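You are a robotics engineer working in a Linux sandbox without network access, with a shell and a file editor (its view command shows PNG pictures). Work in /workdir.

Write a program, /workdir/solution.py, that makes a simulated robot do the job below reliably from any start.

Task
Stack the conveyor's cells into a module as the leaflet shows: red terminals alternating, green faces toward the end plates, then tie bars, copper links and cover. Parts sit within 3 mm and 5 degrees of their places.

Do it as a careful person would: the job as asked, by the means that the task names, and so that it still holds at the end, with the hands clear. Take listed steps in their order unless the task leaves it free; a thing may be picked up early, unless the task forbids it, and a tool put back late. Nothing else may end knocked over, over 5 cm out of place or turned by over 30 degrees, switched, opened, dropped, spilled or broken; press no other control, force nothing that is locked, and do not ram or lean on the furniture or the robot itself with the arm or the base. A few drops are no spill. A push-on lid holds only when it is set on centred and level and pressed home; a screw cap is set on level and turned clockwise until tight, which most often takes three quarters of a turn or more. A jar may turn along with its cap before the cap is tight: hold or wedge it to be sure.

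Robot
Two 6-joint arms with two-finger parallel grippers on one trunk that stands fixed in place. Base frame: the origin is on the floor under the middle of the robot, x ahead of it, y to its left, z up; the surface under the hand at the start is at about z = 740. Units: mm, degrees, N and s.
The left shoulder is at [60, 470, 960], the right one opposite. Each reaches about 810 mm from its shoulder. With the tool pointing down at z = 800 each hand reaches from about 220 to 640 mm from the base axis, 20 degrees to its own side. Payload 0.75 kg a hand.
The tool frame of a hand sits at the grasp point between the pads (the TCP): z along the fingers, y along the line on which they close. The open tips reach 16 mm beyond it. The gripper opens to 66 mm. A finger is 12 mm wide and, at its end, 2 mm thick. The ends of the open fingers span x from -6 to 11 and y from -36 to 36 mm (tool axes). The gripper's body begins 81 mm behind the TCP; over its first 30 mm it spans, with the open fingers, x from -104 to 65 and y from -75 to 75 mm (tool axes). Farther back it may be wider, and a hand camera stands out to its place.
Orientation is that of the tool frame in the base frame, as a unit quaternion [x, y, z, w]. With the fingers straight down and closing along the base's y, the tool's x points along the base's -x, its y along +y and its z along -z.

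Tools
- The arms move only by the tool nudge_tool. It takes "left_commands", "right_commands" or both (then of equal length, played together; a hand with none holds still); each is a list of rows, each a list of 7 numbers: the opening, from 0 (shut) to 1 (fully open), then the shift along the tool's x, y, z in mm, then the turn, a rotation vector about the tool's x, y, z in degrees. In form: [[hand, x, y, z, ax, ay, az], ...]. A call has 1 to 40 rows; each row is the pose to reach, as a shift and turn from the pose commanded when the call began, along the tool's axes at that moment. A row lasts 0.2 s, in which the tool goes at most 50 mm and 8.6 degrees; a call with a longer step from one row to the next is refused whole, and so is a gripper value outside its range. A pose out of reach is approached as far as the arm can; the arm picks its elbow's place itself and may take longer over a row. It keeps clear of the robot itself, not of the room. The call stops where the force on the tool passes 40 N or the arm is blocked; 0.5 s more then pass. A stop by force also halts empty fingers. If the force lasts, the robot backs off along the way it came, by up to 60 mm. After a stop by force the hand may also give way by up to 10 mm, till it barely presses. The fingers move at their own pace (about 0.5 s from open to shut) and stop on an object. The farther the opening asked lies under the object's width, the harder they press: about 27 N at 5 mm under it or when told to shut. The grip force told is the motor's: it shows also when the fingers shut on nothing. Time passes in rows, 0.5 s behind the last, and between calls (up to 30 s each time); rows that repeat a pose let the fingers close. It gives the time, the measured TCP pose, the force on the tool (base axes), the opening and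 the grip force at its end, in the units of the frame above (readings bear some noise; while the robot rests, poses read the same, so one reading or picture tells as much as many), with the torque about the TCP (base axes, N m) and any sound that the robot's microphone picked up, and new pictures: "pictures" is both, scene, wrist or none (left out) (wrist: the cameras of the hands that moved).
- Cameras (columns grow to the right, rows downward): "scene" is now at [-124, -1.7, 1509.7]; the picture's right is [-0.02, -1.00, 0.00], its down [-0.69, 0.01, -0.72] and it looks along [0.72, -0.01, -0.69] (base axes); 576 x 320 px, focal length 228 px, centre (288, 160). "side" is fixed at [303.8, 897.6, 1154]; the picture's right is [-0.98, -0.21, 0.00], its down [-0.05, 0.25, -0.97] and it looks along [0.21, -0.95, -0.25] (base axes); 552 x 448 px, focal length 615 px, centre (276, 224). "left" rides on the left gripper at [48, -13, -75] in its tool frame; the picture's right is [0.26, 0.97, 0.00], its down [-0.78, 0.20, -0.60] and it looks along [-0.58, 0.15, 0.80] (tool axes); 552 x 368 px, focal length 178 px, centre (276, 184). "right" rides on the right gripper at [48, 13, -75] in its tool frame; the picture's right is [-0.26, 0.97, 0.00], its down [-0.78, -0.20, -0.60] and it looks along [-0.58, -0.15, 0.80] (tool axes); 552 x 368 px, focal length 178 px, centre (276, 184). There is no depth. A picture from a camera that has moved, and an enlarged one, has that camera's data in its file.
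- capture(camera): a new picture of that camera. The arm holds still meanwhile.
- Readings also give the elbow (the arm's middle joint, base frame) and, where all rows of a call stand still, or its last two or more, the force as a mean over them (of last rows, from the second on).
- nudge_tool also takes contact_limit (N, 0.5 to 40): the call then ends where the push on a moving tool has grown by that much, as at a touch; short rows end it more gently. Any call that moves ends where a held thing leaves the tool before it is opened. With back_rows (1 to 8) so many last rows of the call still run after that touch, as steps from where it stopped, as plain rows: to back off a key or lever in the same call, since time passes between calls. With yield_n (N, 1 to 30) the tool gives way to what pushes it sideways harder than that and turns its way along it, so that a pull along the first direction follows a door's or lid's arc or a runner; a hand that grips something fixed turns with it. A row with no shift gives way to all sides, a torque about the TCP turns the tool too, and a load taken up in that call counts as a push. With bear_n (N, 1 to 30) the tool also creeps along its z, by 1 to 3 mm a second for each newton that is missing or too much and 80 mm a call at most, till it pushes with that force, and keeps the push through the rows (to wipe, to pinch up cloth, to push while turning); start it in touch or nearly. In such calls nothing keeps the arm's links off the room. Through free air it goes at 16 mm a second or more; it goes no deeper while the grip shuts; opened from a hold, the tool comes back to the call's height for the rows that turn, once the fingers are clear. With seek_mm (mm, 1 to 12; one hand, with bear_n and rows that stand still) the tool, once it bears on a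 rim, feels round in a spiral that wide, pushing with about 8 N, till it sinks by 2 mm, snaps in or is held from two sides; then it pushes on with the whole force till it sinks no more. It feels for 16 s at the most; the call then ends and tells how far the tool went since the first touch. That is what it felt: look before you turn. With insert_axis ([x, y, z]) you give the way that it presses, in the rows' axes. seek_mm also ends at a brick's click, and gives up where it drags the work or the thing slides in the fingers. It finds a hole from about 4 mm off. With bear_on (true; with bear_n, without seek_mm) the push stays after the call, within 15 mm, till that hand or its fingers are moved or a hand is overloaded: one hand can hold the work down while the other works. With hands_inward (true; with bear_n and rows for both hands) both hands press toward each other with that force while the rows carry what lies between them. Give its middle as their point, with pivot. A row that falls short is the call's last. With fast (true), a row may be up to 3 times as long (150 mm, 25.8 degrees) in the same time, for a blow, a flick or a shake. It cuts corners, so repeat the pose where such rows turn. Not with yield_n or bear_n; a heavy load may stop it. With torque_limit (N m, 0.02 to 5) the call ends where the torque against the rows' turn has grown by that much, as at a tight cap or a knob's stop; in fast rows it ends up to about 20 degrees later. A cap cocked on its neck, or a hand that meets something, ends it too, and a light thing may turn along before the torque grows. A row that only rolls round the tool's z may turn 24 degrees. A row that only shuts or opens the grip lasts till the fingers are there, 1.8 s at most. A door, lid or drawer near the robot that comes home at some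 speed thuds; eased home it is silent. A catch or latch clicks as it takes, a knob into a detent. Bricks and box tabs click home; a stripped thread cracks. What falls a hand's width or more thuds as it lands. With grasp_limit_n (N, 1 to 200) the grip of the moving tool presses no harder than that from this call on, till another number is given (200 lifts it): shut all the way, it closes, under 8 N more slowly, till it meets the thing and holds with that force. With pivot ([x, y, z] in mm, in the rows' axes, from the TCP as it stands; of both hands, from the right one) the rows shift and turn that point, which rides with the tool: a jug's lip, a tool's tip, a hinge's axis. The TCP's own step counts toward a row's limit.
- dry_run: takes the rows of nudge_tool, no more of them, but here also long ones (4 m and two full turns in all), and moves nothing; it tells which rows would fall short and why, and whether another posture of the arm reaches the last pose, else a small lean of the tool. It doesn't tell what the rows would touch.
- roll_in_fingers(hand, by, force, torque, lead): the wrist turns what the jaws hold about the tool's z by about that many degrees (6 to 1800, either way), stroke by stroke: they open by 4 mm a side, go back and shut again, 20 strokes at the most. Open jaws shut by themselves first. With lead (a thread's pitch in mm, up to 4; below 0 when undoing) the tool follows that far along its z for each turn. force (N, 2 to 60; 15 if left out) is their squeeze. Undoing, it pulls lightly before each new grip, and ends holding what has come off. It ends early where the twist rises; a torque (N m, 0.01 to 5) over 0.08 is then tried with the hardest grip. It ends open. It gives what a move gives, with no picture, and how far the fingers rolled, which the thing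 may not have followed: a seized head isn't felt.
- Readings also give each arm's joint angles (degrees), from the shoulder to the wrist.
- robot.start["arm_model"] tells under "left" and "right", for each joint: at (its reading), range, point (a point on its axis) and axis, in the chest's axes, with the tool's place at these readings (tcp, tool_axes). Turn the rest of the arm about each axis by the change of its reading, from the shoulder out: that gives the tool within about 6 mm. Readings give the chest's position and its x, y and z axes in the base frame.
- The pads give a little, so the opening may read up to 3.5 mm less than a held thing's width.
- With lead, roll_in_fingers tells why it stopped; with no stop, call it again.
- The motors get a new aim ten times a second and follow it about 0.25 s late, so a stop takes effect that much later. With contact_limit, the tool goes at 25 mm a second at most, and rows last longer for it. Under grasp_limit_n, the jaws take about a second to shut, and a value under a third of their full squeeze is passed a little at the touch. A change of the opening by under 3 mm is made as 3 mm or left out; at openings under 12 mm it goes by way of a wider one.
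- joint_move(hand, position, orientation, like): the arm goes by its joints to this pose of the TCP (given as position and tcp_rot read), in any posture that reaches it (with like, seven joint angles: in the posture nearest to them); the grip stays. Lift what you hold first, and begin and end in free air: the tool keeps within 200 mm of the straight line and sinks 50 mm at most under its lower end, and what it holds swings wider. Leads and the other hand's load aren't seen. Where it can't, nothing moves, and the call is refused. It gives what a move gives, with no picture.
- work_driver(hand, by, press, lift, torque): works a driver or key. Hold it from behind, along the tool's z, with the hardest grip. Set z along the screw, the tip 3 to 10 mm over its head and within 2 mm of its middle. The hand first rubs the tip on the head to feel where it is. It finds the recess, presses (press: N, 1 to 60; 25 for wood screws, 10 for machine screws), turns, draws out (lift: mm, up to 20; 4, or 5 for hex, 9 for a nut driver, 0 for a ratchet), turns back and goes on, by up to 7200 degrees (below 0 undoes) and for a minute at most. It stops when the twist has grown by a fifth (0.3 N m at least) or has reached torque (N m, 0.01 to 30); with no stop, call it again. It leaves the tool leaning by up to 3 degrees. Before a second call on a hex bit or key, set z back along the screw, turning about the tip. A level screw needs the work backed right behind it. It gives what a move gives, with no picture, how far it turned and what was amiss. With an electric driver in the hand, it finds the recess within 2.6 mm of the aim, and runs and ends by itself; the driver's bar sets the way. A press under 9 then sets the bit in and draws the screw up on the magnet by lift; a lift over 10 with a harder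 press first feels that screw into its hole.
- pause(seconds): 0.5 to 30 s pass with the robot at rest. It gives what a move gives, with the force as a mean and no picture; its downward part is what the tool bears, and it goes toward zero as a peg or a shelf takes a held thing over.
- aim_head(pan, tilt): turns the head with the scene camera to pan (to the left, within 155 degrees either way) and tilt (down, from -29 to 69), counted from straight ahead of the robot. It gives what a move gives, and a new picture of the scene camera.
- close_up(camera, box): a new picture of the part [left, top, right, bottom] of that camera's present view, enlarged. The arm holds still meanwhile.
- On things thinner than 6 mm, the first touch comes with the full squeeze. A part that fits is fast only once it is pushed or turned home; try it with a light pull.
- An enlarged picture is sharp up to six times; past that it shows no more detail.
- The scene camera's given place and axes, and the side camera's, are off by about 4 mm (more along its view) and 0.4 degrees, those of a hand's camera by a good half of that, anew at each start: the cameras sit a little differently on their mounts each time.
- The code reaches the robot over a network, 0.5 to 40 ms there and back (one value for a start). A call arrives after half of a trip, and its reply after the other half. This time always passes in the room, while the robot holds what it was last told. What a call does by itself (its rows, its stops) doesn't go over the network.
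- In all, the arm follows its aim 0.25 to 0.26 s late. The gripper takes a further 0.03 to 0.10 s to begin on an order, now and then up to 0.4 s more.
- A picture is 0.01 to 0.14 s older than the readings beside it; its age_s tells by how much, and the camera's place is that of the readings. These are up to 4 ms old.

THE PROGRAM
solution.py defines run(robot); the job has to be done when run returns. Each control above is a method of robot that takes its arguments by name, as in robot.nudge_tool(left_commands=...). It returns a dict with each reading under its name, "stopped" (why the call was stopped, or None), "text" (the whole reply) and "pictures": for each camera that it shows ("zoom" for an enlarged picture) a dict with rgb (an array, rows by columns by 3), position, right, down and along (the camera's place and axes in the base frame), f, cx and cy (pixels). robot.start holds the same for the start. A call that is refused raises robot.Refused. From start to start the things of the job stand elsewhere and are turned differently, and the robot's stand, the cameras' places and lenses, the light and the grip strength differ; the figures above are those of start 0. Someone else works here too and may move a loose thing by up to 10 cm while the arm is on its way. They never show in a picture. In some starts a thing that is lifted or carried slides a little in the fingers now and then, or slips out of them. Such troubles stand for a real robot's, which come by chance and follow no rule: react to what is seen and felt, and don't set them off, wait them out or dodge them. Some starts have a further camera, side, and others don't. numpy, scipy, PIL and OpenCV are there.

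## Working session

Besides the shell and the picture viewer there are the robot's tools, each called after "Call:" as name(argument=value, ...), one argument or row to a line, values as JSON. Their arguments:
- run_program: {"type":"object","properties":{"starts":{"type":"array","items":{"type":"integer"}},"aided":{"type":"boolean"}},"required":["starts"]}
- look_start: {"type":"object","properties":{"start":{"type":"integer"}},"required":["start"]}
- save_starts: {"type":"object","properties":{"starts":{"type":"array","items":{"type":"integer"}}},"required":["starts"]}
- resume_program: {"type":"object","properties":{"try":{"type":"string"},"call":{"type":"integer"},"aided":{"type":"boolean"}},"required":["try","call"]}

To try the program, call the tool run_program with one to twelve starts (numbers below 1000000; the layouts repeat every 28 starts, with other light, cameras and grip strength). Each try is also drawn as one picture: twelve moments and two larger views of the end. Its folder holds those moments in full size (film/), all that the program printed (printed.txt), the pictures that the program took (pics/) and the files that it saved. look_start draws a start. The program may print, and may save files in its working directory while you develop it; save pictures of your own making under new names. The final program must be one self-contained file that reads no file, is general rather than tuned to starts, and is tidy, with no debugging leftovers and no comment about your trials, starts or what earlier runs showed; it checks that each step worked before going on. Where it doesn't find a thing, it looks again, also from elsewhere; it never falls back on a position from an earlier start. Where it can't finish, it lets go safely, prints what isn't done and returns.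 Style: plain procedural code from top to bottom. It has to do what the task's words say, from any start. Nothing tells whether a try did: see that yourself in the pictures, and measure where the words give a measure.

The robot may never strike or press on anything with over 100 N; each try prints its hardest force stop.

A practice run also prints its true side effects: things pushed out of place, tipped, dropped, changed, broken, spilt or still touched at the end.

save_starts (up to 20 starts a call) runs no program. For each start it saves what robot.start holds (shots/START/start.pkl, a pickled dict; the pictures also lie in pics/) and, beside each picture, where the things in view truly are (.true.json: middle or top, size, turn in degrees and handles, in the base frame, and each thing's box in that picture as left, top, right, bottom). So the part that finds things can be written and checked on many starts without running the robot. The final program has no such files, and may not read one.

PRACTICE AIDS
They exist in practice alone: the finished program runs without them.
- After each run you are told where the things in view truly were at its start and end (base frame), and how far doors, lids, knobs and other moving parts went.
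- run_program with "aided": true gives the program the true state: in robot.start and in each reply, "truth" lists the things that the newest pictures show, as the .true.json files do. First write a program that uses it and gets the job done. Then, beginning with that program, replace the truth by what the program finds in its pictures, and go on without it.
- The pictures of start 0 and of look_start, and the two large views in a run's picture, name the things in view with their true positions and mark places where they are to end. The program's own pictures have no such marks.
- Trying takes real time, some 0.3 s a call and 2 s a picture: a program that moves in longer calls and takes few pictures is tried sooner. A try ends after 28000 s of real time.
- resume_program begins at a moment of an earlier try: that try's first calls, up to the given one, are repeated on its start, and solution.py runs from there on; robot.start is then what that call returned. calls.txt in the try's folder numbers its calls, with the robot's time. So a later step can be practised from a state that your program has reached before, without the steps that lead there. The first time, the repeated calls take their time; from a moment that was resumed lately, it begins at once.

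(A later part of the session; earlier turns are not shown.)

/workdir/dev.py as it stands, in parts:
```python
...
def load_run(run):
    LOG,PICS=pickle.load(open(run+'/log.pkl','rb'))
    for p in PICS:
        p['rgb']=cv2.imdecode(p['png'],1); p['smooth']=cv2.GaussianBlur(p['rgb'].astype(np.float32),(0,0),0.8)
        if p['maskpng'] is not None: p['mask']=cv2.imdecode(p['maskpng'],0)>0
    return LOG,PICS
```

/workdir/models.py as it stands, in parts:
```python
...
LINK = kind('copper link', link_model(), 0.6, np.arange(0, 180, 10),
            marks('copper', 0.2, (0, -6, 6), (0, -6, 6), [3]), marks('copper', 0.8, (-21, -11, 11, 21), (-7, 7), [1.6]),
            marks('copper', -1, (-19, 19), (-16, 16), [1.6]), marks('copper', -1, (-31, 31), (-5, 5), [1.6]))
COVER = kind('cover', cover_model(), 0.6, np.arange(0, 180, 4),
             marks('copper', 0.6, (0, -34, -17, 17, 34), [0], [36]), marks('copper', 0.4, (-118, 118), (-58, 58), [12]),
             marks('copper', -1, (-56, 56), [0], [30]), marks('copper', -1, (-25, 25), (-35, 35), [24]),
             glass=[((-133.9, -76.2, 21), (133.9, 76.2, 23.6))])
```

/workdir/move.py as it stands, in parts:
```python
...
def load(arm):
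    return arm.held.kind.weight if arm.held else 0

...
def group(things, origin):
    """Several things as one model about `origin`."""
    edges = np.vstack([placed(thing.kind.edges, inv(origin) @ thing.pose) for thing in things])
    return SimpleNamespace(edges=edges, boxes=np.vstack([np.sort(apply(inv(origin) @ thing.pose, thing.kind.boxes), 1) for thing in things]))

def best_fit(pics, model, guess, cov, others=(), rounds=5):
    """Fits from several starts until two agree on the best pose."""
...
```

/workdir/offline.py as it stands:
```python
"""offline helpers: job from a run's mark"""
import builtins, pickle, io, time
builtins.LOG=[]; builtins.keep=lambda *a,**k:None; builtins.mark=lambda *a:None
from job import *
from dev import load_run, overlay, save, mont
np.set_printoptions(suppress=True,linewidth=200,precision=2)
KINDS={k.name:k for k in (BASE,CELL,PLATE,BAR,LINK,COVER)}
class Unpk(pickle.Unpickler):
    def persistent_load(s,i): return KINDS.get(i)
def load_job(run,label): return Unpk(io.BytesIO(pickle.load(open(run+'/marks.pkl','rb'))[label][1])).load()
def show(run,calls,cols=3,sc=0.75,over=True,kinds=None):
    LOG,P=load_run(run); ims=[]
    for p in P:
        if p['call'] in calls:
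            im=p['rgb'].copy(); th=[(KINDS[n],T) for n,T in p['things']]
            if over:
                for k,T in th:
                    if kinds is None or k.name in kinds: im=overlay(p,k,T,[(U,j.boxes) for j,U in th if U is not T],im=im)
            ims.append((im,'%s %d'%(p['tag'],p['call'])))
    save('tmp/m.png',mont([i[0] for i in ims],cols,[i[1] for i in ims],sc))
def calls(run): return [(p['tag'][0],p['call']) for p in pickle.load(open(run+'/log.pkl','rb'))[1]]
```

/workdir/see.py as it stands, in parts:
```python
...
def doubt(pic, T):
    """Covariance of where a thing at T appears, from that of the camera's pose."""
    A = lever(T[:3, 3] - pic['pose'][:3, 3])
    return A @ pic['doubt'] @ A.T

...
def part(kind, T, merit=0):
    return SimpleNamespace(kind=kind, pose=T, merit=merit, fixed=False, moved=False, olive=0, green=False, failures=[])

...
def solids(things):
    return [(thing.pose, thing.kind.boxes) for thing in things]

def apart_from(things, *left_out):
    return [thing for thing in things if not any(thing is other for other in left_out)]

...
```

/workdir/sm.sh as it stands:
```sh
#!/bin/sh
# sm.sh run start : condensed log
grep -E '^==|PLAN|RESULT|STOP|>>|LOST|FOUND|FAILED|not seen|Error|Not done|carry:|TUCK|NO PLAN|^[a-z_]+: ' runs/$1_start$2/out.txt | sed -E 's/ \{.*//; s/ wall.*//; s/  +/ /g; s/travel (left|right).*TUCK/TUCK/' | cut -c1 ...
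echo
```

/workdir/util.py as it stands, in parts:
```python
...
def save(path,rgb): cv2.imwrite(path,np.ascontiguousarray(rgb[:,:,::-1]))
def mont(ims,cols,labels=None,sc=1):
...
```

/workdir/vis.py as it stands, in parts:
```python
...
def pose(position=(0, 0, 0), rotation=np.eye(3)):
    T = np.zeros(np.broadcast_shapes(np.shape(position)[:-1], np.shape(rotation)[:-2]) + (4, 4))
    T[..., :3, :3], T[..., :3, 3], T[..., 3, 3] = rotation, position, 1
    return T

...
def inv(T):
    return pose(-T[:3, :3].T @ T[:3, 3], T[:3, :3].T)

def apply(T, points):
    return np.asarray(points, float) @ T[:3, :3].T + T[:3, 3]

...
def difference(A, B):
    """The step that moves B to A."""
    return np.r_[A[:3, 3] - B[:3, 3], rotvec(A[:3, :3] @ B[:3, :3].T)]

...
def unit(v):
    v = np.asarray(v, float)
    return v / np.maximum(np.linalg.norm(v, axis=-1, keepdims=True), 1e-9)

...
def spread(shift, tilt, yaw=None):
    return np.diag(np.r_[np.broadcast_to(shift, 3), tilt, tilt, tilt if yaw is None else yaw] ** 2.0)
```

```bash
cd /workdir && for s in 20 22 12 2; do echo "#### $s"; ./sm.sh 031 $s 560 | sed -E 's/\{view_from: the viewpoint is out of reach\}//g'; done
```

```text
#### 20

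start 0:
seen 10:  
s0 39: {FOUND copper link [ 666.54 -430.18 740. ] 0.95 [ 5.84 -89.41 0. 0. 0. 9.61]} r c4 L8 q44>22;
    >> 115 nudge_tool stopped in row 3 (right hand): the force on the tool passed its limit at 40 N (the readings
 {STOP [ 480.33 -348.32 892.17] [17.35 23.12 90.72 -1.84 70.99 24.45] 7.8} {carry: stopped in row 3 (right hand): the force on the tool passed its limit at 40 N (the readings are from af} {FAILED} r c4 L8 q-3>22; R 0.91 [-0.49 -0.24 0.1 ];
s1 159: r c16 L45xa10 q44H>48(128,-240,0);
p 174: r c9 L30 q37H>43t8/68; R 0.91 [-1.04 0.06 0.07];
s2 215: l c9 L30 q27>52H(-173,88,0); r c4 L8 q23>31t11/86; R 0.89 [-0.23 -0.6 0.15];
s3 267: l c11 L30 q37H>52H(-173,88,0); r c4 L8 q23>25t11/96; R 0.86 [ 0.05 -0.56 -0.35];
s4 321: l c12 L30a5 q47H>52H(-173,88,0); r c4 L8 q23>36t11/77; R 0.87 [ 0.29 -1.3 -0.13];
s5 360: l c9 L8 q6>26(-122,307,50); r c7 L23 q41H>49Ht11/54; R 0.85 [-0.07 -1.35 -0.25];
s6 413: l c9 L30 q13>52H(-173,88,0); r c4 L8 q23>42Ht11/65; R 0.85 [ 0.21 -1.59 -0.35];
s7 480: l c11 L30 q36H>52H(-173,88,0); r c4 L8 q23>37Ht11/75; R 0.84 [-1.17 -2.07 -0.58];
s8 535: l c9 L30 q24>52H(-173,88,0); r c4 L8 q17>41Ht11/68; R 0.9 [-0.33 0.38 -0.74];
s9 609: r c4 L8 q45>44; {carry: as the end plate lies in the fingers, its seat is out of reach} {FAILED} r c5 L15 q3>31; R 0.93 [-0.64 -0.21 -0.18];
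s10 717: r c4 L8 q25>32; R 0.9 [ 0.06 1.78 -0.21];
s11 744: r c4 L8 q32>24; R 0.89 [0.41 0.27 0.02];
s12 780: r c9 L0a10 q19>44; R 0.74 [-1.84 -1.21 -1.3 ];
s13 803: r c7 L0 q14>37; {LOST copper link [ 304.49 -424.57 740. ]} {carry: the copper link is no longer there} {FAILED} {FOUND copper link [ 346.7 -445.32 740. ] 0.96 [ 42.21 -20.75 0. 0. 0. -1.11]} r c6 L8 q16>35; R 0.82 [ 0.45 -3.06 -1.27]; {carry: the copper link is off its place} {FAILED} r c10 L30a10 q34>31; R 0.62 [-0.8 -2. 0.13];
s14 878: r c6 L8 q17>30; R 0.83 [ 0.27 -1.1 -0.34];
s15 900: r c6 L8 q19>30; R 0.76 [-0.12 -0.21 -1.03];
s16 926: r c7 L8 q60>20; R 0.76 [-0.23 -0.81 0.49];
s17 951: r c6 L8 q27>20; R 0.71 [ 0.85 -0.69 1.37];
s18 979: r c6 L8 q34>15; R 0.69 [ 0.18 -0.57 0.96];
s19 998: r c5 L15 q60>20; R 0.6 [ 0.67 2.71 -0.85]; {carry: the cover is off its place} {FAILED} r c4 L8 q27>27; R 0.6 [-0.01 -2.13 -0.59];
end 1072:

#### 22

start 0:
seen 9: 
s0 40: r c9 L23x q41>2(-173,-450,0); r c4 L8 q7>30; R 0.93 [ 0.37 -0.12 -0.15];
s1 96: r c15 L52x q46H>56H(107,-210,0);
p 116: r c9 L23a11 q44H>49Ht11/55; R 0.92 [ 0.6 -0.79 0.09];
s2 142: l c11 L15 q41H>49H(-120,308,50); r c7 L23 q48H>52Ht11/50; R 0.87 [ 0.91 -0.34 0.07];
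s3 205: l c12 L30 q49H>60H(-173,90,0); r c4 L8 q27>32t11/83; R 0.84 [ 0.32 -0.8 -0.06];
s4 245: l c10 L37 q23>55H(-173,90,0); r c4 L8 q27>45Ht11/60; R 0.83 [ 0.42 -0.99 -0. ];
s5 289: l c10 L37 q30>55H(-173,90,0); r c4 L8 q28>38Ht11/73;
    >> 313 nudge_tool heard: thud | stopped in row 13 (right hand): the held thing left the tool; the commanded p
 {STOP [ 405.65 -172.11 1010.8 ] [ 44.91 22.61 68.41 -8.75 93.25 -83.01] 0.0} {carry: the part has slipped out of the fingers} {FAILED} {LOST cell [ 403.6 -178.25 917.85]} {FOUND cell [ 326.23 -153.66 740. ] 0.73 [ -77.37 24.59 -177.85 2.67 -2.83 -37.53]} r c4 L8 q20>48Ht11/54; R 0.87 [ 0.33 -0.99 -0.34];
s6 358: l c12 L37 q49H>55H(-173,90,0); r c4 L8 q20>41Ht11/67; R 0.87 [-0.28 -1.99 -0.07];
s7 407: l c19 L37a14 q52H>58H(-153,90,0); r c4 L8 q29>45Ht11/60; R 0.81 [-0.88 -1.9 0.89];
s8 461: l c11 L37a5 q32>55H(-173,90,0); r c4 L8 q21>50Ht11/51; R 0.89 [-0.57 -1.5 0.79];
s9 532: r c5 L0 q46>49H; R 0.93 [-0.27 -0.28 -0.03];
s10 563: r c4 L8 q31>41; R 0.89 [-0.4 1.35 0.15];
s11 600: r c4 L8 q37>32; R 0.9 [0.52 0.35 0.06];
s12 637: r c9 L8 q19>52; R 0.75 [ 0.12 -0.75 0.2 ];
s13 680: r c6 L8 q20>45; R 0.85 [ 0.13 -1.25 1.01];
s14 707: r c11 L30x q28>43(-173,-510,0); r c6 L8 q27>45; R 0.88 [ 0.4 -0.51 1.2 ];
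s15 742: r c6 L8 q26>40; R 0.8 [-0.49 -0.18 0.12];
s16 761: r c6 L8 q21>27; R 0.86 [-0.12 -3.15 -1.49]; {carry: the copper link is off its place} {FAILED} r c7 L8 q33>33; R 0.66 [ 0.5 -2.22 0.25];
s17 820: r c6 L8 q26>27; R 0.69 [-0.19 -1.4 0.64];
s18 843: r c6 L8 q31>22; R 0.68 [-0.36 -0.33 0.49];
s19 874: r c6 L15 q62>38; R 0.58 [-1.05 -2.6 -0.51]; {carry: the cover is off its place} {FAILED} r c4 L8 q35>35; R 0.62 [-0.63 -2.09 -0.39];
end 939:

#### 12

start 0:
seen 9:  
s0 38: r c10 L37x q34>9(-112,-418,0); r c4 L8 q16>29; R 0.92 [-0.56 -0.55 0.31];
s1 87: r c16 L60a10 q55H>58(-11,-477,0);
p 104: r c6 L23 q38H>45Ht11/62; R 0.91 [ 0.39 -0.36 0.12];
s2 134: r c11 L30 q45H>48H(7,33,24); r c4 L8 q33>35t11/77; R 0.85 [-0.66 -0.46 0.21];
s3 178: l c9 L8 q18>40H(-122,307,50); r c6 L23 q39H>49Ht11/54; R 0.88 [ 0.96 -2.27 0.15];
s4 236: l c9 L8 q34>40H(-122,307,50); r c6 L23 q39H>52Ht11/49; R 0.83 [ 0.93 -2.64 0.15];
s5 290: l c16 L30a5 q46H>51H(-122,398,50); l c9 L8 q34>40H(-122,307,50); r c6 L15 q43H>48Ht11/55;
    >> 328 nudge_tool stopped in row 6 (right hand): the held thing left the tool; the commanded pose is now the 
 {STOP [385.4 19.96 917.45] [ 53.45 42.75 52.57 9.43 73.12 143.99] 0.0} {carry: the part has slipped out of the fingers} {FAILED} {LOST cell [384.06 22.85 822.95]} {FOUND cell [385.07 19.71 790. ] 0.76 [ 1.01 -3.14 -32.95 0.18 -0.81 0.32]} r c7 L23 q39H>56Ht11/42; R 0.8 [ 0.81 -1.24 0.05];
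s6 378: r c9 L8x q39>31(-171,-508,0); r c15 L52a10 q48H>59H(-111,-478,0); r c4 L8 q25>45Ht11/59; R 0.81 [ 0.71 -1.18 0.05];
s7 456: l c11 L0 q44H>46H(-122,307,50); r c9 L15x q24>33(-132,-418,0); l c30 L45a22 q51H>62H(-173,92,0); r c4 L8 q22>38Ht11/72; R 0.83 [-0.04 -1.94 0.52];
s8 554: r c7 L8 q49H>54Ht11/44; R 0.73 [-0.37 -1.65 0.57];
s9 591: r c4 L8 q39>36; R 0.94 [ 0.48 -0.73 0.1 ];
s10 619: r c4 L8 q30>36; R 0.89 [ 0.33 1.95 -0.12];
s11 650: r c4 L8 q45>27; R 0.86 [ 0.47 0.91 -0.05];
s12 675: r c6 L8 q32>45; R 0.74 [ 0.54 -1.52 -0.29];
s13 723: r c6 L8 q31>45; R 0.71 [ 0.54 -0.73 0.34];
s14 755: r c6 L8 q23>37; R 0.75 [ 0.35 -2.61 -1.14]; {carry: the copper link is off its place} {FAILED} r c11 L8 q40>40; R 0.71 [ 0.18 -1.03 0.55];
s15 819: r c6 L8 q38>37; R 0.67 [-0.04 -0.99 0.7 ];
s16 842: r c6 L8 q26>28; R 0.55 [-0.41 -1.74 0.45];
s17 865: r c6 L8 q29>19; R 0.86 [ 0.32 -1.61 -1.09];
s18 892: r c22 L45a10 q30>49(-112,-388,0); r c6 L8 q30>19; R 0.63 [-0.08 -1.26 0.05];
s19 926: r c39 L37xa40 q65>28(-92,-418,0); r c4 L8 q28>30; R 0.68 [-0.81 -1.59 -0.81];
end 972:

#### 2

start 0:
seen 9: 
s0 40: {FOUND copper link [ 649.93 -415.98 740. ] 0.84 [ -4.2 -21.84 0. 0. 0. 140.46]} r c4 L8 q46>20; R 0.9 [0.8 0.21 0.12];
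s1 72:
p 72: r c8 L23 q32H>35t11/80; R 0.88 [ 0.02 -0.05 0.2 ];
s2 103: r c10 L23 q41H>44H(-56,-502,0); r c4 L8 q28>27t11/92; R 0.81 [ 0.26 -0.37 0.18];
s3 156: r c11 L37 q46H>53H(27,67,24); r c4 L8 q30>21t11/103; R 0.85 [ 0.37 -1.19 -0.06];
s4 199: l c9 L8 q12>45H(-120,308,50); r c6 L23 q32H>41t11/70; R 0.82 [ 0.08 -1.86 0.15];
s5 241: l c9 L8 q21>34H(-120,308,50); r c6 L23 q32H>43Ht11/65; R 0.82 [ 0.9 -1.99 0.26];
s6 298: l c11 L15 q43H>46H(-119,333,50); r c6 L23 q36H>46Ht11/60; R 0.8 [-0.24 -1.53 -0.41];
s7 357: r c16 L52a10 q52H>56H(146,-143,0); r c7 L23 q46H>50Ht11/53; R 0.81 [-0.45 -1.65 -0.04];
s8 418: l c9 L8 q32>45H(-120,308,50); r c6 L15 q36H>48Ht11/55; R 0.72 [ 0.42 -0.65 -0.04];
s9 470: r c14 L60 q52H>57(146,-143,0); r c4 L8 q43>37; R 0.89 [0.4 0.38 0.11];
s10 513: r c4 L8 q27>28; R 0.92 [0.29 2.67 0.27]; {carry: the tie bar is off its place} {FAILED} r c4 L8 q24>24; R 0.88 [ 0.52 -0.06 0.47];
s11 571: r c4 L8 q36>16; R 0.92 [1. 0.43 0.4 ];
s12 599: r c6 L15 q19>45; R 0.49 [ 5.03 0.21 -1.65]; {carry: the copper link is off its place} {FAILED} r c7 L8 q42>41; {LOST copper link [ 516.12 -212.54 859.3 ]} {carry: the copper link is no longer there} {FAILED} {FOUND copper link [ 510.73 -213.45 859. ] 0.61 [-5.39 -0.91 -0.3 -0. 0. 1.54]} r c11 L8 q35>35; R 0.75 [ 0.49 -1.04 -1.19];
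s13 665: r c6 L8 q17>31; R 0.7 [ 0.91 -0.52 0.12];
s14 704: r c9 L23a10 q33>27; R 0.6 [-0.13 -0.45 -0.06];
s15 730: r c6 L8 q22>28; R 0.77 [ 0.21 -0.46 0.92];
s16 749: r c7 L8 q60>21; R 0.81 [ 0.19 -0.97 0.78];
s17 777: r c6 L8 q23>16; R 0.42 [-5.27 -0.7 0.59]; {LOST copper link [ 398.66 -292.76 859.3 ]} {carry: the copper link is not seen in its place} {FAILED} {FOUND copper link [ 497.33 -597.8 764. ] 0.64 [ 98.66 -305.03 -95.3 0. 0. 23.51]} r c6 L8 q38>12; {LOST copper link [ 497.33 -597.8 764. ]} {carry: the copper link is no longer there} {FAILED} {FOUND copper link [ 497.32 -597.77 764. ] 0.64 [-0. 0.03 0. 0. 0. 0.02]} r c6 L0 q35>13; {LOST copper link [ 497.32 -597.77 764. ]} {carry: the copper link is no longer there} {FAILED} {FOUND copper link [ 497.3
end 879:
```

```bash
cd /workdir
sed -n '/^== s12/,$p' runs/030_start32/out.txt | cut -c1-150 | tail -22; python3 -c "
from offline import *
for r in ('030_start32','030_start7'): print(calls('runs/'+r)[-4:])
print([c for c in calls('runs/031_start2') if 600<c[1]<640 or 790<c[1]<815])
"
```

```text
  hunt 6 [-0.23  0.12 -0.44 -0.42  0.15 -0.4 ]
  before [ 0.51 -0.36  2.44  0.3  -0.3   0.4 ] [ 38.64  52.03  42.68  16.77  71.97 123.97]
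  sink 9.0 6.2
  entered [-0.48  0.18 -3.78  0.72  0.11  0.41] -3.7159076914372235
  hunt 5 [ 0.18  0.1  -1.58 -1.16  0.05  0.28]
  sink 6.1 3.5
  module 0.72 [ 0.15 -0.05 -0.08  0.11  0.    0.13] [0.17 0.37 0.29 0.19 0.08 0.06]
  mate 0.67 [ 0.1   0.03 -0.06  0.01 -0.07 -0.06]
  mate 0.37 [-0.44  0.39  0.04 -0.22 -0.33  0.12]
  held 0.72 [-0.3  -0.04 -0.52  0.14 -0.21 -0.25] [0.14 0.09 0.34 1.25 0.37 0.42] 0 18.9
  down [-0.21 -0.3   0.43  1.08  0.15 -0.33]
  base 0.83 [ 0.48 -0.62 -0.28 -0.13 -0.42 -0.06] [0.13 0.15 0.1  0.07 0.06 0.03]
  RESULT copper link 0.61 [-4.54 -0.66  0.06]
    other cell 0.76 [ 0.41 -0.74 -1.03]
    other cell 0.72 [ 1.19 -0.74 -0.38]
carry: the copper link is off its place
FAILED
NO PLAN copper link [506.41  35.53 859.31]
build: no copper link could be put in its place
Not done, as these parts are missing: copper link, copper link, copper link, copper link, copper link, copper link, copper link, cover
  travel left 92.0 [[48.0, 32.0, 85.0], [48.0, 32.0, 85.0], [-10.0, 98.0, 92.0], [-10.0, 98.0, 92.0]] 
== end call 573 t 1020 wall 1414 cpu 78 {'joint_move': 11, 'aim_head': 2, 'close_up': 115, 'nudge_tool': 1205}
[('l', 549), ('l', 555), ('l', 569), ('l', 572)]
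[('r', 634), ('r', 640), ('r', 645), ('r', 648)]
[('r', 601), ('r', 606), ('r', 608), ('r', 617), ('r', 625), ('r', 628), ('r', 630), ('s', 632), ('s', 633), ('s', 634), ('r', 636), ('r', 638), ('r', 794), ('r', 797), ('s', 799), ('s', 800), ('s', 801), ('r', 803), ('s', 805), ('s', 806), ('s', 807), ('r', 809), ('s', 811), ('s', 812), ('s', 813)]
```

```bash
cd /workdir && cat > a22.py <<'E'
from offline import *
ims=[]
for run,c in (('030_start32',572),('030_start7',648),('031_start2',628),('031_start2',797),('030_start6',820),('031_start20',878)):
    LOG,P=load_run('runs/'+run)
    p=[p for p in P if p['call']<=c][-1]
    ims.append((p['rgb'],'%s %d f%.0f'%(run,p['call'],p['f'])))
save('tmp/m.png',mont([i[0] for i in ims],2,[i[1] for i in ims],1.1))
E
python3 a22.py
```

```text
(no output)
```

View /workdir/tmp/m.png

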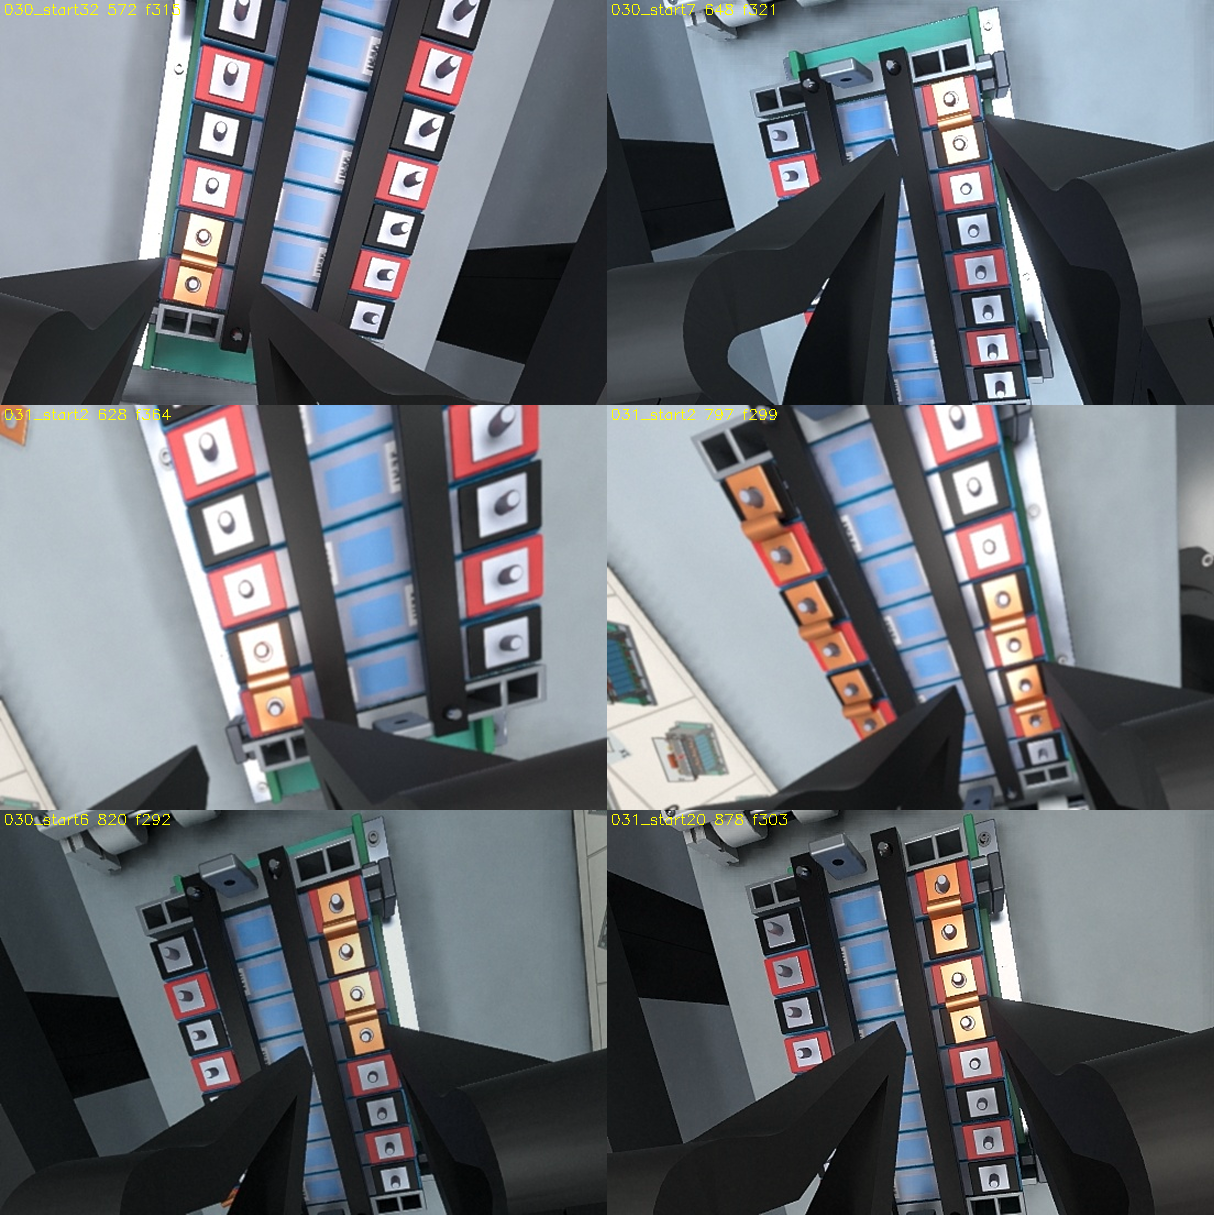

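```bash
cd /workdir && cat > a23.py <<'E'
from offline import *
import models as MD, copy
RUNS=('029_start5','030_start32','030_start7','030_start6','031_start20','031_start22','031_start12','031_start2')
data=[]
for run in RUNS:
    LOG,P=load_run('runs/'+run)
    for p in P:
        if p['tag']=='scene': continue
        th=[part(KINDS[n],T) for n,T in p['things']]
        base=th[0]; stack=[t for t in th if np.abs(apply(inv(base.pose),t.pose[:3,3])[:2]).max()<125 and abs(apply(inv(base.pose),t.pose[:3,3])[0])<70]
        links=[t for t in stack if t.kind is LINK and abs(t.pose[2,3]-859.3)<1]
        if p['held'] or not links or p['tool'][2,3]>990 or np.linalg.norm(p['tool'][:2,3]-base.pose[:2,3])>200: continue
        fixed=[t for t in stack if t.kind is not LINK and t.kind is not COVER]
        if any(t.kind is COVER for t in stack): continue
        T,share,_=best_fit([p],group(fixed,base.pose),base.pose,doubt(p,base.pose),solids(links))
        p['pose']=base.pose@inv(T)@p['pose']
        link=min(links,key=lambda t:np.linalg.norm(t.pose[:2,3]-apply(p['tool'],(0,0,60))[:2]))
        data.append((run,{k:v for k,v in p.items() if k not in('smooth','png','maskpng')},link.pose,solids(apart_from(th,link))))
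pickle.dump(data,open('tmp/links.pkl','wb')); print(len(data))
E
python3 a23.py
cat > a24.py <<'E'
from offline import *
data=pickle.load(open('tmp/links.pkl','rb'))
for _,p,_,_ in data: p['smooth']=cv2.GaussianBlur(p['rgb'].astype(np.float32),(0,0),0.8)
for col in ((1,0,-1),(0.5,0.5,-1),(0.25,0.75,-1),(0,1,-1),(0.3,1,-1)):
    m=SimpleNamespace(edges=LINK.edges.copy(),boxes=LINK.boxes); m.edges[:,15:18]=unit(col); out=[]
    for run,p,T0,others in data:
        T,share,_=best_fit([p],m,T0,spread((1.5,1.5,0.1),0.05,1),others); out.append(np.r_[share,difference(T,T0)[[0,1,5]]])
    out=np.array(out); print(col,'share min/10%/med',np.percentile(out[:,0],[0,10,50]),'mean',out[:,1:].mean(0),'max',np.abs(out[:,1:]).max(0),'n>2.6',(np.hypot(out[:,1],out[:,2])>2.6).sum())
E
python3 a24.py
```

```text
51
(1, 0, -1) share min/10%/med [0.   0.52 0.7 ] mean [-0.18 -0.83 -0.01] max [5.8  3.06 1.97] n>2.6 8
(0.5, 0.5, -1) share min/10%/med [0.   0.6  0.84] mean [-0.11 -0.88  0.08] max [5.76 3.07 1.97] n>2.6 5
(0.25, 0.75, -1) share min/10%/med [0.   0.64 0.88] mean [-0.   -0.9   0.04] max [5.15 3.1  1.94] n>2.6 4
(0, 1, -1) share min/10%/med [0.   0.76 0.89] mean [ 0.   -0.94  0.07] max [5.15 3.2  2.23] n>2.6 5
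(0.3, 1, -1) share min/10%/med [0.   0.83 0.88] mean [ 0.03 -0.95 -0.08] max [5.15 3.29 3.1 ] n>2.6 5
```

```bash
cd /workdir && ls && wc -l vis.py models.py arm.py see.py move.py plan.py hand.py find.py job.py harness.py
```

```text
a.py
a1.py
a10.py
a11.py
a12.py
a12b.py
a13.py
a14.py
a15.py
a16.py
a17.py
a18.py
a19.py
a2.py
a20.py
a21.py
a22.py
a23.py
a24.py
a3.py
a4.py
a5.py
a6.py
a7.py
a8.py
a9.py
arm.py
ba0.py
ba1.py
bak5
bak7
bak8
build.py
cal1.py
cal2.py
dev.py
dry.py
exp_a.py
exp_b.py
exp_c.py
exp_d.py
exp_e.py
fake.py
find.py
g2.py
g_base.py
g_cell.py
g_parts.py
hand.py
harness.py
job.py
kin.py
lint.py
mk
models.py
mont.py
move.py
offline.py
pics
plan.py
plot.py
runs
see.py
shots
sim.py
sim_plan.py
sm.sh
solution.py
start0
sub.py
t1.py
t2.py
tmp
top.py
util.py
vis.py
  244 vis.py
  108 models.py
   54 arm.py
   90 see.py
  245 move.py
  223 plan.py
  245 hand.py
  121 find.py
  175 job.py
   56 harness.py
 1561 total
```

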